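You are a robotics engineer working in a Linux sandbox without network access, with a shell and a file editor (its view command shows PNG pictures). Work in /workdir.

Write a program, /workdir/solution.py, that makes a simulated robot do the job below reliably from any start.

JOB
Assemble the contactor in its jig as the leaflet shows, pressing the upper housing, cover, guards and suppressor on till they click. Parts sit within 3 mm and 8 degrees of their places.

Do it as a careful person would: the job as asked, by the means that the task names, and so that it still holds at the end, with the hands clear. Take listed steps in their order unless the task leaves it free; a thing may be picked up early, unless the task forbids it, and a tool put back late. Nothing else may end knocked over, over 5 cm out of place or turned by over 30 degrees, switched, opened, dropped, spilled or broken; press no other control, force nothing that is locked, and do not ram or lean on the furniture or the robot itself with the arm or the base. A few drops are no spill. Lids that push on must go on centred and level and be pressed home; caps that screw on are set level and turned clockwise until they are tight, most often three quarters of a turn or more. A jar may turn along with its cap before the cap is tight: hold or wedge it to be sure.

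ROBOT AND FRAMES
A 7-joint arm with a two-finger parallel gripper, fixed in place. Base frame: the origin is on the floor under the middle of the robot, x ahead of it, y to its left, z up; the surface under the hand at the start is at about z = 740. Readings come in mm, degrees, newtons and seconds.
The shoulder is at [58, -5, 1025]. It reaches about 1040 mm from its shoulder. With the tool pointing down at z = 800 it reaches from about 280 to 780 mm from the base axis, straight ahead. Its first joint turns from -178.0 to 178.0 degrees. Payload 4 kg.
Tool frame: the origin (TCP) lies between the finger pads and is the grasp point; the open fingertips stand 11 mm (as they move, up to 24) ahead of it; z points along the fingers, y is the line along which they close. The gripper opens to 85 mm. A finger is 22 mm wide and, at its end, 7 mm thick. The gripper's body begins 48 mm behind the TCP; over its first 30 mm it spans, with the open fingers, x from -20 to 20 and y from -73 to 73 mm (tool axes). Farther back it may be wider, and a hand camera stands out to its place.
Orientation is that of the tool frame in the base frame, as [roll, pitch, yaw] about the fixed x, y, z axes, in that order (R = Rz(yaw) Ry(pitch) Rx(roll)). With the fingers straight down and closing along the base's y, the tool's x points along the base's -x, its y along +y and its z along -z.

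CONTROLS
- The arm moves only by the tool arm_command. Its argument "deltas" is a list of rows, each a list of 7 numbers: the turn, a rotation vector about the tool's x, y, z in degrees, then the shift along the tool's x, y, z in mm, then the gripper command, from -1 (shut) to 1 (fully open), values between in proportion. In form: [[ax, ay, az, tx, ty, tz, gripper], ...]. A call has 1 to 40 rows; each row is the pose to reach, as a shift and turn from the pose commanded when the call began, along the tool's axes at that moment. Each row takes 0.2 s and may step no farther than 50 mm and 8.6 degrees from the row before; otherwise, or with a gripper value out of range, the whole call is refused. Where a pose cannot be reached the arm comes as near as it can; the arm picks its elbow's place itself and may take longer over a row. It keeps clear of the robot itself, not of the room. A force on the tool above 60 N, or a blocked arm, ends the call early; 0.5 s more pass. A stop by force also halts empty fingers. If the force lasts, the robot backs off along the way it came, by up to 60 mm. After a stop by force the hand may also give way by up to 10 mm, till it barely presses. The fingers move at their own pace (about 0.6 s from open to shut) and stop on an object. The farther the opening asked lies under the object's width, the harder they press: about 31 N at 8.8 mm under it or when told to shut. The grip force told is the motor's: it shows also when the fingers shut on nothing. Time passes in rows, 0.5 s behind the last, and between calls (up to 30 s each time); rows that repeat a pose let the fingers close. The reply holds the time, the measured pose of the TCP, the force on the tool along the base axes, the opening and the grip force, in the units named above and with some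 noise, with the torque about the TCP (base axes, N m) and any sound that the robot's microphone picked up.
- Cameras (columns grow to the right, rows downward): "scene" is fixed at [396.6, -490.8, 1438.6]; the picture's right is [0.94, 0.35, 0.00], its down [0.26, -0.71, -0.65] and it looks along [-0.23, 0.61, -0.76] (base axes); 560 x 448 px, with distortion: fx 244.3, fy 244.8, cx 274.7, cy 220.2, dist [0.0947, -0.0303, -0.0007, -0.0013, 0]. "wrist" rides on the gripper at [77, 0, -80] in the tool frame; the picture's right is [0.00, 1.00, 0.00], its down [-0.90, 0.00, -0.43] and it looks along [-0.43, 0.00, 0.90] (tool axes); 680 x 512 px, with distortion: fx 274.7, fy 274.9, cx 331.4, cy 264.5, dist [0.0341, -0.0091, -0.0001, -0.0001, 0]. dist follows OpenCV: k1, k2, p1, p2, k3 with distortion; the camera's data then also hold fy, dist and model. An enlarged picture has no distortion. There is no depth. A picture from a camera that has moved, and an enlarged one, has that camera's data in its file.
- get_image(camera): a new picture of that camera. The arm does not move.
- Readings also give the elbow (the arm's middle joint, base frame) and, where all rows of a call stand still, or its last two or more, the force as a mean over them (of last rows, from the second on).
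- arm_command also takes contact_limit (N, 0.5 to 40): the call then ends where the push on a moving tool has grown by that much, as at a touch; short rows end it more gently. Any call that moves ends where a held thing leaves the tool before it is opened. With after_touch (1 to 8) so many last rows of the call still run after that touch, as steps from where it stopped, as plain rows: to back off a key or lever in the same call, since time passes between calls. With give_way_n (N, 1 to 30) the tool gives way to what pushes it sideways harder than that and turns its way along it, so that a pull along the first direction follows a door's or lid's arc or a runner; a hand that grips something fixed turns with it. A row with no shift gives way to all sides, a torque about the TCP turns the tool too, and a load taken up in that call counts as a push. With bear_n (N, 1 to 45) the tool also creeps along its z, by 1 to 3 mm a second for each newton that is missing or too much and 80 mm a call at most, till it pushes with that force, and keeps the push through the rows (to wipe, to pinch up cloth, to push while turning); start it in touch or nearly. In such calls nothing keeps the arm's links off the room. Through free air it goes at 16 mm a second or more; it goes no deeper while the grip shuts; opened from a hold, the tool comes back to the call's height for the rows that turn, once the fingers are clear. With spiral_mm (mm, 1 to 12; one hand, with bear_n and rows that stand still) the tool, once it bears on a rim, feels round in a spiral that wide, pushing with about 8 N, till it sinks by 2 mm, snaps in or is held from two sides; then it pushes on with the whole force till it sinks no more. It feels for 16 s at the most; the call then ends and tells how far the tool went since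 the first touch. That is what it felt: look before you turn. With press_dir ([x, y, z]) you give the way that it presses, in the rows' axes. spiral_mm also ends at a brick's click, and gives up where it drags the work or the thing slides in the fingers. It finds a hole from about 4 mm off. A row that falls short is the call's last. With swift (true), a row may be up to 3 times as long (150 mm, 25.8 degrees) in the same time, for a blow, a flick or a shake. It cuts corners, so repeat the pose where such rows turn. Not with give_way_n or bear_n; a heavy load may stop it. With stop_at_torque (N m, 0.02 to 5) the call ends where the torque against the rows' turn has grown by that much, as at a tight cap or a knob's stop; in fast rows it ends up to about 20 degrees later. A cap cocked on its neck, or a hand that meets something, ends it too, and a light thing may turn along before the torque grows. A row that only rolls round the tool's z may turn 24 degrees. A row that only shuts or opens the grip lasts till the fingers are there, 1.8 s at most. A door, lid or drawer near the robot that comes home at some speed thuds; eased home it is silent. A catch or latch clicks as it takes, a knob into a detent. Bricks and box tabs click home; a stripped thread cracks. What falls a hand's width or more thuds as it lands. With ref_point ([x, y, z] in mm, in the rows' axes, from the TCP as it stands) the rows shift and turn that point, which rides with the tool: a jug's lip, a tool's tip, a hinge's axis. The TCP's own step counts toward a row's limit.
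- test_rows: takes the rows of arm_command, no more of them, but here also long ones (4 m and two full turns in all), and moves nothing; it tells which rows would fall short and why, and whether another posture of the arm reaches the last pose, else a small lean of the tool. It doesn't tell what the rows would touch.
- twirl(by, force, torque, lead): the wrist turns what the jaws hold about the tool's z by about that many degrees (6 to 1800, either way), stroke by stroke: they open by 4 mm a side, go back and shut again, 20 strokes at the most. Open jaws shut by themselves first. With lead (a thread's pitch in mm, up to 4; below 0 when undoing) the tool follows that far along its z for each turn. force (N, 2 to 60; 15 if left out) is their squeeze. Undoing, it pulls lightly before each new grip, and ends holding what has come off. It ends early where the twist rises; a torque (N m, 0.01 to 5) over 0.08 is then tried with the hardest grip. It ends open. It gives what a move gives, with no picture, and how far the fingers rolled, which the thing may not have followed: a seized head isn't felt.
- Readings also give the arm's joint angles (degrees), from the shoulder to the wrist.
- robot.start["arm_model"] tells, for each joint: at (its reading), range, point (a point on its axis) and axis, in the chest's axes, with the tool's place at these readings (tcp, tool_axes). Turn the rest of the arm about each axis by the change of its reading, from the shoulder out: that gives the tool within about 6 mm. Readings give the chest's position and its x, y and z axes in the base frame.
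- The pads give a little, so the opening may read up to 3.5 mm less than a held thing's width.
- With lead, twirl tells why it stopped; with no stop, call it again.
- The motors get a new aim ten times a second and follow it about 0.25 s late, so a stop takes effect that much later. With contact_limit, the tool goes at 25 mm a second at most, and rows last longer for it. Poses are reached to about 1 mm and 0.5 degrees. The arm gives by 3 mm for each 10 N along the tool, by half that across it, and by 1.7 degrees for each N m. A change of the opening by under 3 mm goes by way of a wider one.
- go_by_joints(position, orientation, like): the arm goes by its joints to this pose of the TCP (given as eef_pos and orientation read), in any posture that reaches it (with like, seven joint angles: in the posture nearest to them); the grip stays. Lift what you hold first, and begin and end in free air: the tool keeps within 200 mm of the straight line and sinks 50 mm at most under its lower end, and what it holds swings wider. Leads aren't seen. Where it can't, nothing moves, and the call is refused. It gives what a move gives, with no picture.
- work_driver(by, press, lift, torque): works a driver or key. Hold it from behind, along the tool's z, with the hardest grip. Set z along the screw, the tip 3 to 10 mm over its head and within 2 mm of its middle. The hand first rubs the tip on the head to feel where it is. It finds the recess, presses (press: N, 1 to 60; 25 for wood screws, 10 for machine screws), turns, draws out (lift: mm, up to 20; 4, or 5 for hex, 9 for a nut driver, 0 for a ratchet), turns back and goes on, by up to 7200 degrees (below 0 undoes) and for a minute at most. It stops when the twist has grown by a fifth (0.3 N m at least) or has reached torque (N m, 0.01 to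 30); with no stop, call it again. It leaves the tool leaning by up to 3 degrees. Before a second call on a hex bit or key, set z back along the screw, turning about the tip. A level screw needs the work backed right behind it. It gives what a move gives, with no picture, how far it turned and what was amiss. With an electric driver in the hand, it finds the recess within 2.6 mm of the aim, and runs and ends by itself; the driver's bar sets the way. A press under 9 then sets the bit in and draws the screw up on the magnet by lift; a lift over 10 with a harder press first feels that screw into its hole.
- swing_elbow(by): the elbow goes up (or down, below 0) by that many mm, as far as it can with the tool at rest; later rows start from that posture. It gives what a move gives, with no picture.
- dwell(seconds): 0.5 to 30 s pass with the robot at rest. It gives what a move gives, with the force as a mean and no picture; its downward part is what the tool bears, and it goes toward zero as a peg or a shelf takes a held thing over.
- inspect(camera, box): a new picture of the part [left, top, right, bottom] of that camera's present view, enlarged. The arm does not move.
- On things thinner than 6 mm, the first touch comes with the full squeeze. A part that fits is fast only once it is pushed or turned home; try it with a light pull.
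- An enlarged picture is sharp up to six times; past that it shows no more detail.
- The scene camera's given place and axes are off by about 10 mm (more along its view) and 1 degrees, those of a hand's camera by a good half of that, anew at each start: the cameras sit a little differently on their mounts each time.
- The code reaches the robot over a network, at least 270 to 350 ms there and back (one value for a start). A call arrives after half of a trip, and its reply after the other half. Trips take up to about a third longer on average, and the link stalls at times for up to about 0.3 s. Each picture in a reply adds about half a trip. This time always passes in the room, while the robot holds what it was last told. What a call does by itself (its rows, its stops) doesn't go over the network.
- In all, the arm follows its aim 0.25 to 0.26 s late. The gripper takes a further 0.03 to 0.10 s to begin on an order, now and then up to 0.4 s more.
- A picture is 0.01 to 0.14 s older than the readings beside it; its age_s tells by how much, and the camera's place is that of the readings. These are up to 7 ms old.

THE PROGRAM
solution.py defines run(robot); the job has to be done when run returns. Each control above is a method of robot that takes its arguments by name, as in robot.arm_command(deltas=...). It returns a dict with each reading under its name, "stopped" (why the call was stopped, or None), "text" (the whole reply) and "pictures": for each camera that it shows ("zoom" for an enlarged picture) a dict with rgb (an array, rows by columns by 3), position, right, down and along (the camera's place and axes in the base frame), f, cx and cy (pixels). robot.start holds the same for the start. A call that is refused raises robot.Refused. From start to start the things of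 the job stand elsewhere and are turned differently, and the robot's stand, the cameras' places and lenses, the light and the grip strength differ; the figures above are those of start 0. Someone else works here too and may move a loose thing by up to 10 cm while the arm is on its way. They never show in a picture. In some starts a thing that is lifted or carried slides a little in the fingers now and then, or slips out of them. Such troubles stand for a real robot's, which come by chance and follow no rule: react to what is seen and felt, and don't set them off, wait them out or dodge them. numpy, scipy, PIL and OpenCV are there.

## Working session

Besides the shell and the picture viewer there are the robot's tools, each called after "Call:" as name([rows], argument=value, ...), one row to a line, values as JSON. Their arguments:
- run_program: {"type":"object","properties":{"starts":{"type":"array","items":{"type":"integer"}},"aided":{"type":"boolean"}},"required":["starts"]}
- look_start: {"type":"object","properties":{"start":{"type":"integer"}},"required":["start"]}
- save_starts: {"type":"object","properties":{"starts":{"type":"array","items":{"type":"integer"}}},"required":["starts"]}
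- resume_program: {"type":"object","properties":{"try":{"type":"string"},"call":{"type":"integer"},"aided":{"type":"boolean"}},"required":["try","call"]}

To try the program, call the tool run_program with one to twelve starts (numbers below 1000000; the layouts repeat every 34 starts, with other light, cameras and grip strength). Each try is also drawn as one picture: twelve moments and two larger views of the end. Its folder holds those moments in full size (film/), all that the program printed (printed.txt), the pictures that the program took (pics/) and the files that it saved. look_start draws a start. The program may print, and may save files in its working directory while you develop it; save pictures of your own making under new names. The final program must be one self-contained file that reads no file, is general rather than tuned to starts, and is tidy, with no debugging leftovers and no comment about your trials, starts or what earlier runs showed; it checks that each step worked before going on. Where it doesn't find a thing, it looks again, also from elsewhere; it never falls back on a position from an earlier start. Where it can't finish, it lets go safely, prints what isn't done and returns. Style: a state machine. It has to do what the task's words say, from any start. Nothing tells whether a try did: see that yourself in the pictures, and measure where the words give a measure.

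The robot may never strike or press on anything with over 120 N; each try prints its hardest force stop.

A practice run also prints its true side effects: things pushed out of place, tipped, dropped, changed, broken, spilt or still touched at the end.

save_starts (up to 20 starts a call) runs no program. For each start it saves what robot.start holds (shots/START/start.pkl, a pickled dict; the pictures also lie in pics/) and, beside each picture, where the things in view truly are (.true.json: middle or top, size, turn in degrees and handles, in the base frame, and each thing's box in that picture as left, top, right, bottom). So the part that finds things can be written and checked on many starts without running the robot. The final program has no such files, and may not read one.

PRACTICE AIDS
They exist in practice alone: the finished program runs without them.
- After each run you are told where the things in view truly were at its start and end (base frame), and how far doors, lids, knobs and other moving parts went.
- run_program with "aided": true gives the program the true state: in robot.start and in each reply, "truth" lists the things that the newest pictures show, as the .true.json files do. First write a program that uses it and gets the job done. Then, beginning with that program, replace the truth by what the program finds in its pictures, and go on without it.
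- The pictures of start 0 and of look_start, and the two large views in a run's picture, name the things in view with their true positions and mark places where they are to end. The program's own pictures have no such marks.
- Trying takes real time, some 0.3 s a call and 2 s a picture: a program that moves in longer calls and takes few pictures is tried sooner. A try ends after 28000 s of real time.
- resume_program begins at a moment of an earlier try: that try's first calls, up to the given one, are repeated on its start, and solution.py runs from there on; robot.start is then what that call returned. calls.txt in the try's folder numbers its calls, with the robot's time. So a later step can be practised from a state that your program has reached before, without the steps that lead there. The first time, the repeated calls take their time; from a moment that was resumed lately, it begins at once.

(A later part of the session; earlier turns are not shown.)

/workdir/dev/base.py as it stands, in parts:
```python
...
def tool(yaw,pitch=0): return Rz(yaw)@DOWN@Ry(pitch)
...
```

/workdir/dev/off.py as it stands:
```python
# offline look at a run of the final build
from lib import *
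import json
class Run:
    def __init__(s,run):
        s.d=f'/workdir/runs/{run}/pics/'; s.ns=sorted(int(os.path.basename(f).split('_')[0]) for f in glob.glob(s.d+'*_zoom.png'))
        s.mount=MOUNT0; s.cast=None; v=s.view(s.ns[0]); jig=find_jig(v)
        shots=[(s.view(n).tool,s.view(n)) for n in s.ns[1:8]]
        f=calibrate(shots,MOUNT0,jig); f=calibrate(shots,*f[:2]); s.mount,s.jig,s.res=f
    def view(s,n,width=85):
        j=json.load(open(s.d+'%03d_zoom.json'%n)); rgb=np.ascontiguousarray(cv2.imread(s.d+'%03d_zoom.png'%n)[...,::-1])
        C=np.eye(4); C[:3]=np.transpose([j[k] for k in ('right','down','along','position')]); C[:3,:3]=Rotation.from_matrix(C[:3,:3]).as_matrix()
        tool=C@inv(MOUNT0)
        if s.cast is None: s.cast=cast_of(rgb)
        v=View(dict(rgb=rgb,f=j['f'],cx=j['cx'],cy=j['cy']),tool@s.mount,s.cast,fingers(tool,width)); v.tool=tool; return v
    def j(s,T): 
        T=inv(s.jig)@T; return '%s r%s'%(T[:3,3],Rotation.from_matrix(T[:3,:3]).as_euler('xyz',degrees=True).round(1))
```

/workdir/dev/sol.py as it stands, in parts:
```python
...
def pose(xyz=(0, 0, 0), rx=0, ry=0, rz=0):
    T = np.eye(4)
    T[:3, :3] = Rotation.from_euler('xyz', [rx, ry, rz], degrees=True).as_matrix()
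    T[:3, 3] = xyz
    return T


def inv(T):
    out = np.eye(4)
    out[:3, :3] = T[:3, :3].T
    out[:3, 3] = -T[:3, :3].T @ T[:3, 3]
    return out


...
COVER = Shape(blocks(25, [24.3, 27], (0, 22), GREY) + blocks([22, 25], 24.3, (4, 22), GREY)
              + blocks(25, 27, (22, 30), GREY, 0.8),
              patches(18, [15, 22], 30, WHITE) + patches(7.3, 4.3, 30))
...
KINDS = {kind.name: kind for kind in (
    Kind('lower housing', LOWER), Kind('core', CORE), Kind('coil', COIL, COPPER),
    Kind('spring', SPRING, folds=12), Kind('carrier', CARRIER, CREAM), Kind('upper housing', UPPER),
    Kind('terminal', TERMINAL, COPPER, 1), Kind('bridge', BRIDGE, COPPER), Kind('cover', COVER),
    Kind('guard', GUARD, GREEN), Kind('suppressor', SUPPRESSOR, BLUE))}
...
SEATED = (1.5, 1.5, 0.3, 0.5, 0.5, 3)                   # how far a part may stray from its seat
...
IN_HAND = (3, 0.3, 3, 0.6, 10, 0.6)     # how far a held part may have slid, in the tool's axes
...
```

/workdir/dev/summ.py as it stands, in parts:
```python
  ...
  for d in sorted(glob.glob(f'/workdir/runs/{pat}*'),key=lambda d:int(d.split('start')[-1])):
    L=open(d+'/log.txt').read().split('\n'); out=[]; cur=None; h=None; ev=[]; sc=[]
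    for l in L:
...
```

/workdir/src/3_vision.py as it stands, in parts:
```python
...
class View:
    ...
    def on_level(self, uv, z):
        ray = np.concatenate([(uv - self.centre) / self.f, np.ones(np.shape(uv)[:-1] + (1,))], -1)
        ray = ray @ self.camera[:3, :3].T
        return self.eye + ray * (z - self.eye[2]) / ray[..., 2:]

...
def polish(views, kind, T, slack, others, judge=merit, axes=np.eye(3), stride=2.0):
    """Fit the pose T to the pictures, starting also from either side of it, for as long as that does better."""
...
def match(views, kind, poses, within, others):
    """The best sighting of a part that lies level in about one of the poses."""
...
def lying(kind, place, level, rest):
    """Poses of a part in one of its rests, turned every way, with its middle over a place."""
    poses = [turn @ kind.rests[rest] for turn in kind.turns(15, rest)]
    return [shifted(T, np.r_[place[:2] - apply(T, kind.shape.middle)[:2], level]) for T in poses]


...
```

```bash
cd /workdir && cat src/5_plan.py | sed -n '95,413p'
```

```text
        back, boxes = inv(T).astype(np.float32), boxes.astype(np.float32)
        gaps = self._gaps(apply(back, self.middles), boxes) - self.radii
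        for i in np.argsort(gaps):
            if least <= 0 or gaps[i] > least:
                break
            points = self.skins[i][::every] @ back[:3, :3].T + back[:3, 3]
            points = points[points[:, 2] < boxes[:, 1, 2].max() + least]
            if len(points):
                least = min(least, float(self._gaps(points, boxes).min()))
        return least


def route(start, goal, obstacles, boxes, floor, pace):
    """Poses from start to goal, pace apart: above the floor, and rising only where something is in the way."""
    def in_reach(T):
        wrist = wrist_of(T)
        radius = math.hypot(*wrist[:2])
        allowed = np.clip(radius, 255, math.sqrt(max(722 ** 2 - wrist[2] ** 2, 0)))
        return shifted(T, np.r_[unit(wrist[:2]) * (allowed - radius), 0])

    def at(T, z):
        return in_reach(shifted(T, (z - T[2, 3]) * UP))

    def free_height(T):
        z = max(min(start[2, 3], goal[2, 3]), T[2, 3] + floor - apply(T, box_corners(boxes))[:, 2].min())
        while z < floor + 300 and obstacles.clearance(at(T, z), boxes, 9, 3) < 9:
            z += 8
        return z

    stops = [start, *between(start, goal, pace, 7)]
    near = norm(goal[:2, 3] - start[:2, 3]) < 25 and norm(turn_between(start, goal)) < 15
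    if not near or any(obstacles.clearance(T, boxes, 4, 3) < 4 for T in stops):
        needs = [start[2, 3], *map(free_height, stops), goal[2, 3]]
        needs = [max(needs[i:i + 3]) for i in range(len(stops))]
        heights = [max(z - 0.8 * pace * abs(i - k) for k, z in enumerate(needs)) for i in range(len(stops))]
        stops = [start, *map(at, stops, heights), goal]
    return [T for a, b in zip(stops, stops[1:]) if not np.allclose(a, b, atol=0.01)
            for T in between(a, b, 1.3 * pace)] or [goal]


# ---------------------------------------------------------------- grasps and plans

@dataclass(eq=False)
class Grasp:
    tool: np.ndarray        # the tool's pose in the part's frame
    width: float


def pinches(kind, axis, angle, most):
    """The best ways to pinch a part along one of its axes, coming from one direction round that axis.

    They are given as the tool's poses in the part's frame, the widths and the costs.
    """
    u, v = (k for k in range(3) if k != axis)
    stride = 2 if kind.shape.radius > 40 else 1
    filled = np.moveaxis(kind.filled, axis, 2)[::stride, ::stride]
    iu, iv = np.nonzero(filled.any(2))
    high = np.where(filled[iu, iv], kind.axes[axis] + 0.5, -99).max(1)
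    low = np.where(filled[iu, iv], kind.axes[axis] - 0.5, 99).min(1)
    ahead, closing, cells = np.zeros(3), np.eye(3)[axis], np.zeros((len(iu), 3))
    ahead[[u, v]] = math.sin(math.radians(angle)), -math.cos(math.radians(angle))
    cells[:, u], cells[:, v] = kind.axes[u][iu * stride], kind.axes[v][iv * stride]
    side = np.cross(closing, ahead)
    depth, offset = cells @ ahead, (cells - kind.centre) @ side
    moments = np.c_[np.ones(len(depth)), depth, offset, depth ** 2, offset ** 2]
    found = []
    for middle in np.arange(-16, 17) * 1.25 * stride:
        near, beside, under = (np.abs(offset - middle) < half for half in (20, 12.5, 10.5))
        if not under.any():
            continue
        tips = np.arange(depth[beside].min() + 2.5, min(depth[beside].max() + 3, depth[near].min() + 30), stride)
        swept = beside & (depth < tips[:, None] + 2 * stride - 0.1)
        outer, inner = np.where(swept, high, -99).max(1), np.where(swept, low, 99).min(1)
        touched = under & (depth < tips[:, None]) & (high > outer[:, None] - 1.1) & (low < inner[:, None] + 1.1)
        sums = touched @ moments
        area, mean = sums[:, 0] * stride ** 2, sums[:, 1:] / np.maximum(sums[:, :1], 1)
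        tall, broad = np.sqrt(12 * np.abs(mean[:, 2:] - mean[:, :2] ** 2) + 1).T
        cost = (12 / np.minimum(tall, 12) + 12 / np.minimum(broad, 14) + 30 / np.clip(area, 1, 120)
                + 0.1 * np.abs(mean[:, 1]) + 0.05 * np.abs(mean[:, 1] - middle) + 0.01 * (tips - tips[:1])
                + 0.15 * np.maximum(0, tips - mean[:, 0] - 8))
        rows = np.c_[cost, np.full(len(tips), middle), tips, inner, outer]
        found.append(rows[(area >= 14) & (outer - inner < 70)])
    rows = np.concatenate(found)
    cost, middle, tip, a, b = rows[np.argsort(rows[:, 0])[:most]].T
    tools = np.tile(np.eye(4), (len(cost), 1, 1))
    tools[:, :3, :3] = np.c_[side, closing, ahead]
    places = np.c_[kind.centre @ side + middle, (a + b) / 2, tip - fingertip(b - a - 1)]
    tools[:, :3, 3] = places @ [side, closing, ahead]
    return np.r_[tools, tools * [-1, -1, 1, 1]], np.tile(b - a, 2), np.tile(cost, 2)


class Grasps:
    """The grasps of a kind of part: those from above, or those from all round."""

    def __init__(self, kind, all_round):
        ways = (itertools.product(range(3), [*range(5, 360, 10), 0, 90, 180, 270], [None]) if all_round
                else itertools.product(range(2), (-20, -10, 0, 10, 20), [220]))
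        found = [pinches(kind, *way) for way in ways]
        if kind.shape.see_through and not all_round:
            found += [(pose(rz=a) @ tools, *rest) for a in (30, 60) for tools, *rest in found]
        self.tools, self.widths, self.costs = (np.concatenate(column) for column in zip(*found))
        self.grasp = functools.cache(lambda i: Grasp(self.tools[i], self.widths[i]))

    def leans(self, T):
        return np.degrees(np.arccos(np.clip(-self.tools[:, :3, 2] @ T[2, :3], -1, 1)))

    def above_table(self, T, level):
        """Which grasps keep the hand off the table, and not too slanted, with the part in the pose T."""
        good = self.leans(T) < 56
        for width in np.unique(self.widths[good]):
            some = np.flatnonzero(good & (self.widths == width))
            up = T[2] @ self.tools[some]
            good[some] = (up[:, :3] @ box_corners(hand_boxes(width, width + 12)).T).min(1) + up[:, 3] > level + 1.9
        return good


grasps_of = functools.cache(Grasps)


@dataclass
class Plan:
    """How to move a part from where it lies to a goal: its seat, or a place on the table."""
    grasp: Grasp
    opening: float          # of the fingers as they come down
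    goal: np.ndarray
    final: bool
    cost: float
    gap: float = 0.0        # how far above the seat the fingers have to let go


RELEASE = 6.0               # by how much the fingers open to let a part go in its seat
STANDOFF = 45.0             # from how far the hand comes straight at a part


def backed(T, by):
    return T @ pose((0, 0, -by))


def gripped(T, planned):
    """A part's pose T in the tool's frame, once the pads have centred and squared it as planned."""
    off = T @ inv(planned)
    return pose((off[0, 3], 0, off[2, 3]), ry=turn_between(planned, T)[1]) @ planned


class Planner:
    """Finds the cheapest way to get a loose part nearer to the seat that is next."""

    def __init__(self, bench, tried=()):
        self.bench, self.step, self.kind = bench, bench.step, bench.step.kind
        self.tried = tried          # the tool's poses, in the part's frame, that are better not used again
        self.assembly = Obstacles(bench.fixed(), bench.level)
        self.seats = [bench.seat() @ twin for twin in self.kind.twins]
        self._seating = functools.cache(self._seating)
        self.obstacles = None

    def plan(self, thing, like=None, only_direct=False):
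        """The best plan for a part, or None; an earlier plan for it is kept if it still serves."""
        self.obstacles = Obstacles(self.bench.bodies(but=thing), self.bench.level)
        if like:
            taking = self._taking(like.grasp, thing.pose)
            if taking and taking[1] >= like.opening:
                return like
        return self._direct(thing.pose) or (None if only_direct else self._detour(thing))

    def amended(self, plan, held):
        """The plan for a part that has slid in the hand; None if it cannot go into its seat like that."""
        grasp = Grasp(inv(held), plan.grasp.width)
        seating = self._seating(grasp, 0.3)
        return seating and Plan(grasp, plan.opening, seating[1], True, plan.cost, seating[2])

    def setting_aside(self, plan, thing, held):
        """The plan that stands the part in the hand back on the table."""
        self.obstacles = Obstacles(self.bench.bodies(), self.bench.level)
        grasp = Grasp(inv(held), plan.grasp.width)
        goals = self._goals(self.kind.rests[0], 0, self.bench.clearings(thing))
        goal = self._putting(grasp, goals, 0)
        goal = min(goals, key=lambda T: abs(twist_of(T @ grasp.tool))) if goal is None else goal
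        return Plan(grasp, plan.opening, goal, False, plan.cost)

    def extraction(self, thing):
        """The plan that lifts a hemmed-in part out with any grasp that fits, and lays it down as it comes."""
        grasps, T, options = grasps_of(self.kind, True), thing.pose, []
        bottom = apply(T, self.kind.shape.skin)[:, 2].min()
        for i in np.flatnonzero(grasps.above_table(T, max(self.bench.level, bottom - 8))):
            taking = self._taking(grasps.grasp(i), T, plays=(4.5,), least=0.3)
            if taking:
                options.append((grasps.costs[i] + 2 * taking[0], grasps.grasp(i), taking[1]))
        for cost, grasp, opening in sorted(options, key=lambda option: option[0])[:5]:
            hand = apply(T @ grasp.tool, box_corners(hand_boxes(grasp.width, grasp.width + 20)))
            lie = shifted(T, -np.r_[thing.middle[:2], min(bottom, hand[:, 2].min() - 1.5)])
            goal = self._putting(grasp, self._goals(lie, 0, self.bench.clearings(thing)), 1)
            if goal is not None:
                return Plan(grasp, opening, goal, False, cost)
        return None

    def dragging(self, thing):
        """How to draw a hemmed-in part into the open: the pose of the shut fingers on top of it, and their shift."""
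        skin, walls = apply(thing.pose, self.kind.shape.skin), np.concatenate(self.obstacles.skins)
        centre, bottom = apply(thing.pose, self.kind.centre), skin[:, 2].min()
        walls = KDTree(walls[walls[:, 2] > bottom + 3])
        moves = [move for rest in self._stages for move in self._moves(thing.pose, bottom, rest)]
        grasps = [move[1] for move in moves[::1 + len(moves) // 60]]

        def promise(shift):
            room = [walls.query(skin[::3] + share * shift)[0].min() for share in np.linspace(0, 1, 8)]
            if min(room[1:]) < min(room[0], 2):
                return 0
            return 1 + sum(bool(self._taking(grasp, shifted(thing.pose, shift))) for grasp in grasps) + room[-1] / 10

        lengths = (15,) if self.bench.on_assembly(thing) else (15, 45)
        shifts = [far * pose(rz=a)[:3, 0] for far in lengths for a in range(0, 360, 20)]
        for shift in sorted(shifts, key=promise)[:-6:-1]:
            for slant, offset, turn in itertools.product((0, 20, 40), (0, 4, 8), (90, -90, 0, 180, 45, -45, 135, -135)):
                tip = centre + offset * unit(shift)
                tip[2] = skin[np.linalg.norm((skin - tip)[:, :2], axis=1) < 9, 2].max()
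                tool = twisted(backed(tool_pose(tip, heading(shift) + turn), fingertip(0)),
                               np.r_[0, 0, 0, math.radians(slant) * np.cross(UP, unit(shift))], tip)
                if all(reachable(T, 5) and self.obstacles.clearance(T, hand_boxes(0, 0)) > 1
                       for T in (*between(tool, shifted(tool, shift), 12), tool, backed(tool, STANDOFF))):
                    return tool, shift
        return None

    def _taking(self, grasp, T, spare=0, plays=(14, 9, 6), least=1.3):
        """The cost and the opening for a grasp of the loose part in the pose T; None if it is barred."""
        tool = T @ grasp.tool
        if all(reachable(P, spare) for P in (tool, backed(tool, STANDOFF), shifted(tool, STANDOFF * UP))):
            for play, extra in zip(plays, (0, 0.7, 2)):
                opening = min(grasp.width + play, WIDEST)
                room = self.obstacles.clearance(tool, hand_boxes(grasp.width, opening))
                if room > least:
                    tried = sum(norm(P[:3, 3] - grasp.tool[:3, 3]) < 12 and norm(turn_between(P, grasp.tool)) < 25
                                for P in self.tried)
                    return extra + 1 / room - 0.25 + (twist_of(tool) / 170) ** 4 + 2 * tried, opening
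        return None

    def _seating(self, grasp, least=0.9):
        """The cost, goal and gap for putting the part into its seat with a grasp; None if it is barred."""
        boxes, options = hand_boxes(grasp.width, grasp.width + RELEASE), []
        for goal in self.seats:
            tool = goal @ grasp.tool
            if tool[2, 2] < -0.9 and reachable(tool) and reachable(shifted(tool, 70 * UP)):
                for gap in (0, 1.5, 3) if self.step.entry > 5 and not self.step.click else (0,):
                    room = self.assembly.clearance(shifted(tool, gap * UP), boxes)
                    if room > least:
                        options.append(((twist_of(tool) / 150) ** 2 + 0.4 * gap + 1.2 * max(0, 2.5 - room), goal, gap))
                    if room > 2.5:
                        break
        return min(options, key=lambda option: option[0], default=None)

    def _direct(self, T):
        """The plan that takes the part from the pose T straight to its seat."""
        grasps, best = grasps_of(self.kind, False), None
        costs = grasps.costs + 0.12 * grasps.leans(np.eye(4)) + 0.02 * grasps.leans(T)
        for i in sorted(np.flatnonzero(grasps.above_table(T, self.bench.level)), key=costs.item):
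            if best and costs[i] >= best.cost - 0.15:
                break
            seating = reachable(T @ grasps.tools[i]) and self._seating(grasps.grasp(i))
            if seating and (best is None or costs[i] + seating[0] < best.cost):
                taking = self._taking(grasps.grasp(i), T)
                cost = taking and costs[i] + seating[0] + taking[0]
                if taking and (best is None or cost < best.cost):
                    best = Plan(grasps.grasp(i), taking[1], seating[1], True, cost, seating[2])
        return best

    def _stages(self):
        """The rests, sorted by the number of further turns that it takes to get the part upright from them."""
        grasps = grasps_of(self.kind, True)
        fits = [[grasps.above_table(rest @ twin, 0) for twin in self.kind.twins[:2]] for rest in self.kind.rests]
        order = [0]
        for done in order:
            order += [i for i in range(len(fits)) if i not in order and any((fits[i][0] & f).any() for f in fits[done])]
        return order

    def _moves(self, T, level, rest):
        """The ways to get a part from the pose T into a rest, cheapest first: cost, grasp and new lie."""
        grasps, moves = grasps_of(self.kind, True), []
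        for twin in self.kind.twins[:2 if rest else 1]:
            lie = self.kind.rests[rest] @ twin
            costs = grasps.costs + (grasps.leans(T) / 35) ** 2 + (grasps.leans(lie) / 35) ** 2
            some = sorted(np.flatnonzero(grasps.above_table(T, level) & grasps.above_table(lie, 0)), key=costs.item)
            moves += [(costs[i], grasps.grasp(i), lie) for i in some[:200] + some[200::1 + len(some) // 400]]
        return sorted(moves, key=lambda move: move[0])

    def _detour(self, thing):
        """The plan that sets the part down where, and so that, it is easier to take."""
        clearings = self.bench.clearings(thing)
        level = max(self.bench.level, apply(thing.pose, self.kind.shape.skin)[:, 2].min() - 4)
        for stage, rest in enumerate(self._stages):
            best, goals = None, {}
            for cost, grasp, lie in self._moves(thing.pose, level, rest):
                if best and cost >= best.cost - 0.5:
                    break
                taking = self._taking(grasp, thing.pose)
                if taking and (best is None or cost + taking[0] < best.cost - 0.3):
                    if id(lie) not in goals:
                        goals[id(lie)] = self._goals(lie, stage, clearings)
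                    goal = self._putting(grasp, goals[id(lie)], stage)
                    if goal is not None:
                        best = Plan(grasp, taking[1], goal, False, cost + taking[0])
            if best:
                return best
        return None

    def _goals(self, lie, stage, clearings):
        """The poses on the table from which a part that lies so can be turned further upright."""
        goals = [pose(place, rz=yaw) @ lie for place in clearings for yaw in range(0, 360, 30)]
        onward = [move[1] for rest in self._stages[:stage] for move in self._moves(lie, 0, rest)[:24]]
        return [T for T in goals if not stage or any(self._taking(grasp, T, 15) for grasp in onward)]

    def _putting(self, grasp, goals, stage):
        """The handiest of the goals for setting the part down with a grasp."""
        for goal in sorted(goals, key=lambda T: abs(twist_of(T @ grasp.tool))):
            tool = goal @ grasp.tool
            if (reachable(tool, 15) and reachable(backed(tool, STANDOFF), 15)
                    and self.obstacles.clearance(tool, hand_boxes(grasp.width, grasp.width + 20), 1.3) >= 1.3
                    and (stage or self._direct(goal))):
                return goal
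        return None
```

```bash
cd /workdir && export OMP_NUM_THREADS=1 OPENBLAS_NUM_THREADS=1 && sed -n '330,461p' src/3_vision.py && cat dev/wrap.py && cat > dev/t61.py <<'E'
from off import *
R=Run('031_start23'); print(R.res, R.ns[-14:])
G=KINDS['guard']
vs=[R.view(n) for n in (667,670,674)]
t=match(vs,G,lying(G,vs[0].on_level(vs[0].size/2,R.jig[2,3]+10),R.jig[2,3],0),30,[])
print('table',R.j(t.pose),t.score)
v=R.view(683,54)
print('tool',R.j(v.tool))
best_=[]
for dz in (-4,0,4,8,12):
  for dx in (-4,0,4):
    T=v.tool@pose((dx,0,30+dz),180,0,0)
    f=polish([v],G,T,IN_HAND,[],grade,v.tool[:3,:3])
    H=inv(v.tool)@f.pose
    best_.append((f.score,H))
for s,H in sorted(best_,key=lambda x:-x[0])[:8]:
    print(round(s,2),H[:3,3],Rotation.from_matrix(H[:3,:3]).as_euler('xyz',degrees=True).round(1),R.j(v.tool@H))
v2=R.view(699)
f=polish([v2],G,R.jig@pose((37.5,0,76)),SEATED,[(COVER,R.jig@pose((0,0,76)))],grade,stride=1); print('seated',R.j(f.pose),f.score)
f=polish([v2],KINDS['cover'],R.jig@pose((0,0,76)),SEATED,[],grade,stride=1); print('cover',R.j(f.pose),f.score)
f=polish([v],KINDS['cover'],R.jig@pose((0,0,76)),SEATED,[],grade,stride=1); print('cover at aim',R.j(f.pose),f.score)
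E
cd dev && python t61.py
```

```text
    """How well the pictures bear out a thing that is held or built in, from 0 to 1."""
    return float(np.mean([np.dot(agreement(view, shape, T, blockers), (0.75, 0.25)) for view in views]))


def merit(views, shape, T, others):
    """How well a loose part explains the pictures, from 0 to 1; a part that is mostly hidden counts less."""
    points = apply(T, shape.skin[::12])
    shown = np.array([1.001 - hidden(view, points + 1.5 * unit(view.eye - points), others).mean() for view in views])
    scores = [0.65 * grade([view], shape, T, others) + 0.35 * completeness(view, shape, T, others) for view in views]
    return min(1, 0.25 + np.sort(shown)[-2:].mean()) * float(np.average(scores, weights=shown ** 2))


def best(things):
    return max(things, key=lambda thing: thing.score)


def polish(views, kind, T, slack, others, judge=merit, axes=np.eye(3), stride=2.0):
    """Fit the pose T to the pictures, starting also from either side of it, for as long as that does better."""
    def fitted(start):
        pose_ = fit(views, kind.shape, start, slack, axes, others, anchor=T)
        return Thing(kind, pose_, judge(views, kind.shape, pose_, others))

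    found = fitted(T)
    ways = [way for way in found.pose[:3, :3].T if np.abs(way @ axes) @ np.minimum(slack[:3], 2) > 1.2]
    for _ in range(3):
        other = best([found] + [fitted(shifted(found.pose, side * stride * way)) for way in ways for side in (-1, 1)])
        found, gain = other, other.score - found.score
        if gain < 0.01:
            break
    return found


def match(views, kind, poses, within, others):
    """The best sighting of a part that lies level in about one of the poses."""
    found = [Thing(kind, poses[0])]
    for score, T in search(views[0], kind.shape, poses, within, others, 2, (-5, 0, 5)):
        if score > 0.2:
            T = fit(views, kind.shape, T, blockers=others)
            found.append(Thing(kind, T, merit(views, kind.shape, T, others)))
    found = best(found)
    return polish(views, kind, found.pose, ON_TABLE, others) if found.score > 0.42 else found


def lying(kind, place, level, rest):
    """Poses of a part in one of its rests, turned every way, with its middle over a place."""
    poses = [turn @ kind.rests[rest] for turn in kind.turns(15, rest)]
    return [shifted(T, np.r_[place[:2] - apply(T, kind.shape.middle)[:2], level]) for T in poses]


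def tumbled(kind, middle, sight):
    """Poses of a part that show each of its sides along a line of sight."""
    height, turn = np.linspace(-1, 1, 162)[1:-1], 2.4 * np.arange(160)
    sides = np.c_[np.sqrt(1 - height ** 2)[:, None] * np.c_[np.cos(turn), np.sin(turn)], height]
    poses = []
    for side in sides[[side[0] >= max((twin[0, :3] @ side for twin in kind.twins)) - 0.01 for side in sides]]:
        T = np.eye(4)
        T[:3, :3] = Rotation.align_vectors([sight], [side])[0].as_matrix()
        poses.append(shifted(T, middle - apply(T, kind.shape.middle)))
    return poses


def triangulated(windows, T):
    """The pose T, as the first window shows it, moved along the line of sight to where the others match best."""
    middle = apply(T, windows[0].shape.middle)
    shifts = np.arange(-40, 41)[:, None] * unit(middle - windows[0].view.eye)
    total = 0
    for window in windows:
        centred = window.view.swung(T, middle, window.centre)
        uv = (window.view.project(middle + shifts) - window.view.project(window.centre)) * window.zoom + window.slide
        scores = cv2.dilate(next(window.scores(centred)), np.ones((3, 3), np.uint8))
        total = total + cv2.remap(scores, uv[None].astype(np.float32), None, cv2.INTER_LINEAR)[0]
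    return total.max(), shifted(T, shifts[total.argmax()])


def match_freely(views, kind, middle, within, others, hints):
    """The sightings of a part that may lie tilted in any way, near a point or about as the hints tell."""
    def fitted(T):
        for reach in max(3.0, shape.radius / 10) * np.array([1.5, 1]):
            T = fit(views, shape, T, FREE, blockers=others, reach=reach)
        return Thing(kind, T, merit(views, shape, T, others))

    shape, rough = kind.shape, []
    windows = [Window(view, shape, middle, within, others) for view in views]
    for i, window in enumerate(windows):
        poses = tumbled(kind, middle, unit(window.view.eye - middle))
        rough += [triangulated(windows[i:] + windows[:i], T)
                  for _, T in window.search(poses, (), 40, range(0, 360, 8), level=False)]
    found = [fitted(T) for T in hints + [T for _, T in sorted(rough, key=lambda pair: -pair[0])[:14]]]
    upturned = best(found).pose @ kind.flip
    found += [fitted(upturned @ pose(share * shape.radius * UP)) for share in (-0.15, 0, 0.15)]
    found.sort(key=lambda thing: -thing.score)
    return [polish(views, kind, thing.pose, FREE, others) for thing in found[:3]]


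def peaks(image, width, floor, apart, most):
    """The highest spots of an image, smoothed over width, that lie apart from each other."""
    image = cv2.GaussianBlur(image.astype(np.float32), (0, 0), width / 2.5)
    found = []
    while len(found) < most and image.max() > floor:
        v, u = np.unravel_index(image.argmax(), image.shape)
        found.append(np.array([u, v], float))
        cv2.circle(image, (int(u), int(v)), int(apart), 0, -1)
    return found


def clues(view, kind, level, free, by_colour):
    """Places in the free part of a picture where a part may lie: patches of its colour, or any outline."""
    scale = view.scale(view.on_level(view.size / 2, level))
    brush = np.ones((2 * int(3 * scale) + 1,) * 2, np.uint8)
    blobs = cv2.dilate((view.lines & free).astype(np.uint8), brush)
    cv2.drawContours(blobs, cv2.findContours(blobs, cv2.RETR_EXTERNAL, cv2.CHAIN_APPROX_SIMPLE)[0], -1, 1, -1)
    blobs = (cv2.erode(blobs, brush) > 0) & free
    width = kind.colour_area ** 0.5 if by_colour else 1.2 * kind.shape.radius
    found = peaks(view.colours[kind.colour] * blobs if by_colour else blobs, scale * width, 0.2,
                  scale * kind.shape.radius * 0.9, 10)
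    return [view.on_level(uv, level + kind.shape.bounds[1, 2] * 0.6) for uv in found]


def in_sight(view, thing):
    return not hidden(view, apply(thing.pose, thing.kind.shape.corners.reshape(-1, 3)), ()).any()


def find_jig(view):
    """The jig's pose in a wide picture, found from its yellow label; None if it is not there."""
    found, label = (0.4, None), (0, 43, 0)
    for uv in peaks(view.colours[BRASS], 12, 0.1, 30, 12):
        place = np.r_[view.on_level(uv, TABLE + 10)[:2], TABLE]
        if norm(place[:2]) < 900:
            poses = [pose(place, rz=yaw) @ pose(label) for yaw in range(0, 360, 6)]
            T = fit([view], JIG, search(view, JIG, poses, 30)[0][1], (30, 30, 10, 0.3, 0.3, 30), reach=5)
            found = max(found, (grade([view], JIG, T), T), key=lambda pair: pair[0])
    return found[1]


# ================= development wrapper =================
import pickle as _pk, time as _time, base64 as _b64, traceback as _tb
np.set_printoptions(precision=2, suppress=True, linewidth=200)
_LOG = open('log.txt', 'w'); _T0 = _time.time(); _J = None
def log(*a):
    print(*a, file=_LOG, flush=True)
def pstr(T):
    return '%s r%s' % (T[:3, 3], Rotation.from_matrix(T[:3, :3]).as_euler('xyz', degrees=True).round(1))
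def jstr(T):
    return pstr(inv(_J.bench.jig) @ T) if _J and _J.bench else pstr(T)
class _Rob:
    def __init__(s, r): s.r = r; s.start = r.start; s.Refused = r.Refused; s.n = CALL0; s.truth = None; s.pic = 0
    def __getattr__(s, name):
        def f(**kw):
            s.n += 1
            rep = getattr(s.r, name)(**kw)
            if name == 'inspect':
                s.truth = rep.get('truth'); s.pic = s.n; log('   %d inspect' % s.n, kw['box'])
            elif name != 'dwell' or 'heard' in rep['text']:
                T = pose(rep['eef_pos'], *rep['orientation'])
                extra = [l for l in rep['text'].split('\n') if l.split(':')[0] not in ('clock','eef_pos','orientation','wrist_force','wrist_torque','gripper_width','grip_force','joint angles','elbow','chest position','chest axes','mean force',"joints allow a turn about the tool's z of") and not l.startswith('truth')]
                h = ''
                if _J and _J.held is not None and _J.plan.final:
                    d = inv(_J.bench.seat()) @ T @ _J.held; h = 'part ' + pstr(d)
                log('   %d t%.0f %s%d' % (s.n, rep['clock'], name[:3], len(kw.get('deltas', []))), {k: v for k, v in kw.items() if k in ('contact_limit', 'bear_n', 'spiral_mm')} or '',
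                    h or jstr(T), 'F', rep.get('mean force', rep['wrist_force']), 'w', rep['gripper_width'], 'g%.0f' % rep['grip_force'], ' | '.join(extra)[:150])
            return rep
        return f
def _draw(view, items, tag):
    im = np.ascontiguousarray((255 * (view.rgb[..., ::-1] / 255.) ** 0.7).astype(np.uint8))
    for sh, T, bl, col in items:
        p, a, c, w = visible_edges(view, sh, T, bl)
        for (u, v), ww in zip(view.project(p), w):
            cv2.circle(im, (int(round(u * 16)), int(round(v * 16))), 16, col if ww > .31 else (255, 120, 0), -1, cv2.LINE_AA, 4)
    cv2.imwrite('o%04d_%s.jpg' % (getattr(view, 'n', 0), tag), im)
def _truth(kind, T):
    tr = _R.truth
    if not tr: return ''
    tr = tr['things'] if isinstance(tr, dict) else tr
    m = apply(T, kind.shape.middle)
    c = [(norm(np.array(q['centre']) - m), q) for q in tr if kind.name.split()[0] in q['name'] and 'centre' in q]
    if not c: return 'truth none'
    d, q = min(c, key=lambda x: x[0])
    return 'truth-est %s yaw %.1f tilt %s' % ((np.array(q['centre']) - m).round(1), wrap(2 * (q['yaw'] - heading(T[:, 0]))) / 2, q['tilt'])
def _hook(owner, name):
    def deco(f):
        orig = getattr(owner, name) if owner else globals()[name]
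        g = lambda *a, **k: f(orig, *a, **k)
        setattr(owner, name, g) if owner else globals().__setitem__(name, g)
    return deco
_VIEWS = {}; _LAST = [None]
@_hook(Eye, 'picture')
def _(orig, s, box):
    v = orig(s, box); v.n = _R.pic; _LAST[0] = v
    _VIEWS[v.n] = dict(f=v.f, cx=v.centre[0], cy=v.centre[1], camera=v.camera, tool=s.arm.tool, width=s.arm.width, cast=s.cast, truth=_R.truth, state=_J.state.name, held=_J.held,
                       seated=[(t.kind.name, t.pose) for t in _J.bench.seated] if _J.bench else None, jig=_J.bench and _J.bench.jig, thing=_J.thing and (_J.thing.kind.name, _J.thing.pose))
    _pk.dump(_VIEWS, open('views.pkl', 'wb'))
    return v
@_hook(None, 'calibrate')
def _(orig, shots, mount, jig):
    r = orig(shots, mount, jig); log('calibrated', r and (pstr(r[0]), pstr(r[1]), '%.2f' % r[2]), 'from', pstr(jig)); return r
@_hook(Bench, 'read')
def _(orig, s, views):
    t = _time.time(); orig(s, views)
    log('read %.0fs' % (_time.time() - t), 'leaflet', jstr(s.fixtures[-1][1]))
    for k in KINDS.values():
        if s.needed(k): log('  ', k.name, s.needed(k), ' '.join('%.2f[%d,%d r%d]' % (t.score, *t.middle[:2], k.rest_of(t.pose)[0]) for t in s.sighted if t.kind is k))
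    for v in views: _draw(v, [(*t.body, (), (0, 0, 255) if t.score > CLEAR else (0, 255, 255)) for t in s.loose()] + [(*b, (), (0, 255, 0)) for b in s.fixtures], 'survey')
@_hook(Job, 'measure')
def _(orig, s):
    t0 = s.thing; r = orig(s); t = s.thing
    if t: log('relocated', t.kind.name, '%.2f' % t.score, pstr(t.pose), 'moved', t.middle - t0.middle, _truth(t.kind, t.pose)); _draw(_LAST[0], [(*t.body, (), (0, 0, 255))], 'measure')
    return r
@_hook(Bench, 'identify')
def _(orig, s, views, place, within):
    t0 = _time.time(); t = orig(s, views, place, within)
    log('studied', t.kind.name, '%.2f' % t.score, 'rest %d tilt %.0f' % t.kind.rest_of(t.pose), t.middle, 'at', place, '%.0f' % within, _truth(t.kind, t.pose), '%.0fs' % (_time.time() - t0))
    _pk.dump(dict(ns=[v.n for v in views], place=place, within=within, jig=s.jig, leaflet=s.fixtures[-1][1], seated=_things(s.seated), sighted=_things(s.sighted), found=_things([t])), open('study%04d.pkl' % views[0].n, 'wb'))
    for v in views: _draw(v, [(*t.body, s.fixed(), (0, 0, 255))], 'study')
    return t
@_hook(Job, 'see_held')
def _(orig, s, view):
    h0 = s.held; r = orig(s, view); sh = s.thing.kind.shape; T = s.arm.tool @ s.held
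    log('held', tuple(map(bool, r)), 'slid', apply(s.held, sh.middle) - apply(h0, sh.middle), turn_between(h0, s.held), 'grade %.2f (was %.2f)' % (grade([view], sh, T), grade([view], sh, s.arm.tool @ h0)), _truth(s.thing.kind, T))
    view.items = [(sh, T, (), (0, 0, 255))]; _draw(view, view.items, 'held'); return r
@_hook(Bench, 'measure_host')
def _(orig, s, view, blockers):
    a = s.seat(); orig(s, view, blockers); log('host moved', pstr(inv(a) @ s.seat()), 'seat', jstr(s.seat()))
    _draw(view, view.items + [(*s.host(), blockers + [b for b in s.fixed() if b[1] is not s.host()[1]], (0, 255, 0))], 'held')
@_hook(Planner, 'dragging')
def _(orig, s, thing):
    r = orig(s, thing); log('dragging', r and (jstr(r[0]), r[1])); return r
def _desc(p):
    T = p.grasp.tool
    return 'close %s w%.0f ahead %s cam %s tip %s open %.0f final %s gap %.1f cost %.1f' % ('xyz'[np.abs(T[:3, 1]).argmax()], p.grasp.width, T[:3, 2], T[:3, 0].round(), apply(T, (0, 0, fingertip(p.grasp.width))), p.opening, p.final, p.gap, p.cost)
def _things(ts): return [(t.kind.name, t.pose, t.score) for t in ts]
@_hook(Job, 'run')
def _(orig, s):
    s.state = State.FIND_JIG
    if RESUME:
        c = _pk.loads(_b64.b64decode(RESUME)); s.bench = Bench(c['jig']); s.bench.fixtures[-1] = (LEAFLET, c['leaflet'])
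        s.bench.seated, s.bench.sighted = ([Thing(KINDS[n], T, sc) for n, T, sc in c[k]] for k in ('seated', 'sighted'))
        s.eye.mount, s.eye.cast, s.surveys, s.state, s.last_place = c['mount'], c['cast'], 1, State.CHOOSE, c['jig'][:3, 3]
    ck = {}
    while s.state is not State.DONE:
        if s.state is State.CHOOSE:
            b = s.bench
            ck[_R.n] = dict(jig=b.jig, leaflet=b.fixtures[-1][1], seated=_things(b.seated), sighted=_things(b.sighted), mount=s.eye.mount, cast=s.eye.cast, lens={k: (v if k != 'rgb' else v.shape) for k, v in s.eye.lens.items()}, step=len(b.seated))
            _pk.dump(ck, open('ck.pkl', 'wb'))
            if len(b.seated) >= STOP: break
        log('== %s step %s %s (%.0fs)' % (s.state.name, s.bench and len(s.bench.seated), s.bench.step.kind.name if s.bench and len(s.bench.seated) < len(STEPS) else '', _time.time() - _T0))
        if s.state is State.PICK: log('plan', _desc(s.plan))
        n = s.bench and len(s.bench.seated); was = s.state
        seat = s.bench.seat() if was in (State.CHECK, State.STUDY) else None
        s.state = s.advance(s.state)
        if _time.time() - _T0 > LIMIT or max(s.tries['pick'], s.tries['search'], s.tries['stop'], s.tries['look'] / 3) > TRIES: log('dev stop'); break
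        if seat is not None and len(s.bench.seated) > n:
            t = s.bench.seated[-1]; log('seated', t.kind.name, '%.2f' % t.score, 'off', pstr(inv(seat) @ t.pose), 'in jig', jstr(t.pose), _truth(t.kind, t.pose))
def run(robot):
    global _J, _R
    _R = _Rob(robot)
    if RESUME:
        c = _pk.loads(_b64.b64decode(RESUME)); lens = dict(c['lens']); lens['rgb'] = np.zeros(lens['rgb'], np.uint8)
        _R.start = dict(robot.start, pictures={'wrist': lens})
        if 'eef_pos' not in _R.start: _R.start = dict(_R.dwell(seconds=0.5), pictures={'wrist': lens})
    _J = Job(_R)
    try: _J.run()
    except Exception: log(_tb.format_exc()); print(_tb.format_exc()[-600:])
    print('dev: %d seated, %d calls, %.0fs' % (len(_J.bench.seated) if _J.bench else -1, _R.n, _time.time() - _T0))
0.2795777841285634 [623, 626, 630, 644, 648, 652, 667, 670, 674, 683, 699, 702, 710, 720]
table [-220.47 -219.28   -0.6 ] r[  -0.1   -0.2 -179.9] 0.6823963662333331
tool [ 38.95   1.34 142.68] r[ 180.     0.4 -179.7]
0.82 [ 4.18  0.41 25.6 ] [179.9   0.    0.1] [ 34.94   1.74 117.05] r[  -0.1    0.4 -179.8]
0.82 [ 4.09  0.41 25.7 ] [179.9  -0.1   0.1] [ 35.04   1.74 116.96] r[  -0.1    0.4 -179.8]
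0.82 [ 4.1  0.4 25.7] [179.9  -0.    0.1] [ 35.03   1.74 116.95] r[  -0.1    0.4 -179.8]
0.82 [ 4.    0.4  25.79] [179.9  -0.1   0.1] [ 35.12   1.73 116.86] r[  -0.1    0.5 -179.8]
0.82 [ 4.01  0.4  25.81] [179.9  -0.    0.1] [ 35.12   1.73 116.84] r[  -0.1    0.4 -179.8]
0.81 [ 3.73  0.37 26.08] [180.   -0.2   0.1] [ 35.4    1.71 116.57] r[  -0.     0.6 -179.8]
0.71 [ 0.04 -0.02 29.35] [-180.    -3.5    0.1] [ 39.11   1.33 113.33] r[   0.     3.9 -179.8]
0.67 [-2.54 -0.1  31.61] [180.   -5.9   0. ] [ 41.7    1.27 111.09] r[  -0.     6.2 -179.8]
seated [38.24  1.31 75.92] r[-0.   0.1  0.4] 0.851242536929198
cover [ 0.23  0.7  75.99] r[-0.   0.   0.3] 0.783339949393172
cover at aim [ 0.38  0.85 75.98] r[-0.   0.1 -0.1] 0.8006387234858485
```

```bash
cd /workdir && for f in runs/0[12]*_start*/log.txt runs/030*/log.txt; do awk -v f=$f '/^== /{if(p&&n>0){print f, s, n " calls", c}; p=0} /^== PRESS/{p=1;n=0;c="";s=$4" "$5} p&&/^   [0-9]+ t/{n++; if($0~/heard/)c=c" heard@"n}' $f; done | sed 's/runs\///; s/\/log.txt//' | awk '{print}' | tail -70; grep -h "^== PRESS" runs/0[123]*_start*/log.txt | wc -l
```

```text
016_start0 5 upper 3 calls 
022_start0 5 upper 1 calls  heard@1
022_start1 5 upper 1 calls  heard@1
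022_start10 5 upper 1 calls  heard@1
022_start2 5 upper 1 calls  heard@1
022_start5 5 upper 1 calls  heard@1
023_start3 5 upper 1 calls  heard@1
023_start4 5 upper 1 calls  heard@1
023_start9 5 upper 1 calls  heard@1
024_start11 5 upper 1 calls  heard@1
024_start12 5 upper 1 calls  heard@1
024_start13 15 cover 1 calls  heard@1
024_start3 5 upper 1 calls  heard@1
024_start6 5 upper 1 calls  heard@1
024_start8 5 upper 1 calls  heard@1
026_start14 5 upper 1 calls  heard@1
026_start14 15 cover 1 calls  heard@1
026_start15 5 upper 1 calls  heard@1
026_start15 16 guard 1 calls  heard@1
026_start16 5 upper 1 calls  heard@1
026_start17 5 upper 1 calls  heard@1
026_start18 5 upper 1 calls  heard@1
026_start19 16 guard 7 calls 
027_start35 5 upper 1 calls  heard@1
027_start38 5 upper 1 calls  heard@1
027_start38 15 cover 1 calls  heard@1
027_start40 5 upper 1 calls  heard@1
027_start40 15 cover 1 calls  heard@1
027_start44 5 upper 1 calls  heard@1
027_start44 15 cover 1 calls  heard@1
027_start45 15 cover 1 calls  heard@1
028_start34 5 upper 1 calls  heard@1
028_start36 5 upper 1 calls  heard@1
028_start41 5 upper 1 calls  heard@1
028_start42 5 upper 1 calls  heard@1
029_start39 5 upper 1 calls  heard@1
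029_start46 5 upper 1 calls  heard@1
029_start49 5 upper 1 calls  heard@1
030_start74 5 upper 1 calls  heard@1
030_start74 15 cover 1 calls  heard@1
152
```

```bash
cd /workdir && awk '/^== AIM step 1[67]/{p=1} /^== CHOOSE/{p=0} p' runs/030_start72/log.txt | cut -c1-220 | head -70; grep -h -o "heard[^|]*" runs/0[23]*/log.txt | sort | uniq -c | sort -rn | head -20
```

```text
== AIM step 16 guard (1743s)
   524 t1344 arm22  part [-40.38   9.18  40.97] r[  0.    0.1 138.5] F [0.1, -0.6, 0.1] w 54.0 g29 
   525 t1346 arm7  part [ 1.09  1.08 40.67] r[   0.     0.2 -179.9] F [1.1, -0.8, 0.6] w 54.0 g30 
   527 inspect [266, 251, 408, 357]
held (True, False) slid [ 0.36 -0.1   0.01] [ 0.11 -0.41 -0.1 ] grade 0.77 (was 0.66) 
host moved [ 0.06 -0.12 -0.01] r[-0.   0.  -0.1] seat [-35.18   0.05  75.62] r[   0.1    0.1 -179.7]
== INSERT step 16 guard (1757s)
   528 t1350 arm3  part [-0.09  0.48 40.77] r[   0.    -0.2 -179.7] F [-0.11, -0.13, -0.14] w 54.0 g29 
   529 t1354 arm16 {'contact_limit': 4} part [ 0.27 -0.6  12.98] r[ -0.1  -0.2 179.8] F [0.39, -0.08, -0.08] w 54.0 g30 
   530 t1355 arm3  part [-0.04  0.11 13.35] r[  0.1   0.2 179.8] F [-0.13, 0.15, 0.02] w 54.0 g30 
   531 t1358 arm10 {'contact_limit': 5} part [-0.01 -0.02  0.86] r[  0.1  -0.  179.8] F [-0.4, -0.4, 1.1] w 54.0 g30 heard: snap | stopped in row 9: the force on the tool changed by as much as was asked; the commanded po
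== PRESS step 16 guard (1772s)
== RELEASE step 16 guard (1772s)
   532 t1359 arm1  [-38.89   0.14 103.44] r[179.9  -0.2 180. ] F [0.18, -0.09, 0.05] w 59.6 g0 
   534 t1365 arm20 {'contact_limit': 2.5} [-38.99   0.74 138.04] r[179.9  -0.2 180. ] F [-0.2, 0.17, -0.07] w 59.6 g0 
== CHECK step 16 guard (1779s)
   535 t1366 arm1  [-38.99  -0.26 163.14] r[179.8  -0.2 180. ] F [-0.1, 0.5, 0.7] w 85.5 g0 
   537 inspect [278, 224, 391, 309]
seated guard 0.76 off [-0.52  0.05 -0.04] r[ -0.   -0.  179.5] in jig [-34.66  -0.    75.58] r[-0.1 -0.1 -0.2] 
== AIM step 17 guard (1805s)
   546 t1393 arm23  part [ 0.31 -1.15 39.71] r[  -0.1   -0.  -180. ] F [-0.1, 0.1, -0.6] w 54.0 g30 
   548 inspect [266, 249, 407, 355]
held (True, False) slid [-0.12 -0.09  0.  ] [-0.21 -0.4   0.12] grade 0.74 (was 0.73) 
host moved [-0.02 -0.3  -0.02] r[-0.  -0.   0.2] seat [35.84  0.69 75.77] r[   0.1    0.1 -179.5]
== INSERT step 17 guard (1816s)
   549 t1397 arm3  part [-0.36  0.25 40.09] r[  0.   -0.1 179.7] F [-0.08, 0.26, -0.27] w 54.0 g30 
   550 t1401 arm16 {'contact_limit': 4} part [ 0.09  0.15 13.2 ] r[ -0.1  -0.1 179.7] F [0.04, 0.02, -0.4] w 54.0 g30 
   551 t1404 arm10 {'contact_limit': 5} part [ 0.31 -0.13  0.31] r[  0.    0.1 179.7] F [-0.8, 0.17, 2.71] w 54.0 g30 heard: snap
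== PRESS step 17 guard (1830s)
== RELEASE step 17 guard (1830s)
   552 t1405 arm1  [ 39.21   0.64 102.54] r[-179.9   -0.7    0.8] F [-0.55, 0.06, 0.64] w 60.0 g0 
   554 t1411 arm20 {'contact_limit': 2.5} [ 39.41   0.24 136.34] r[-179.9   -0.7    0.8] F [-0.1, -0.16, 0.18] w 60.0 g0 
== CHECK step 17 guard (1838s)
   555 t1412 arm1  [ 40.31   0.14 162.64] r[-179.9   -0.7    0.8] F [0.5, 0.4, 0.0] w 84.8 g0 
   557 inspect [277, 226, 391, 311]
seated guard 0.71 off [0.13 0.29 0.06] r[ -0.1   0.  179.8] in jig [35.71  0.4  75.83] r[-0.2 -0.1  0.2] 
    116 heard: snap
     34 heard: snap 
     22 heard: thud
      3 heard: thud 
      1 heard: thud, thud
      1 heard: pop
```

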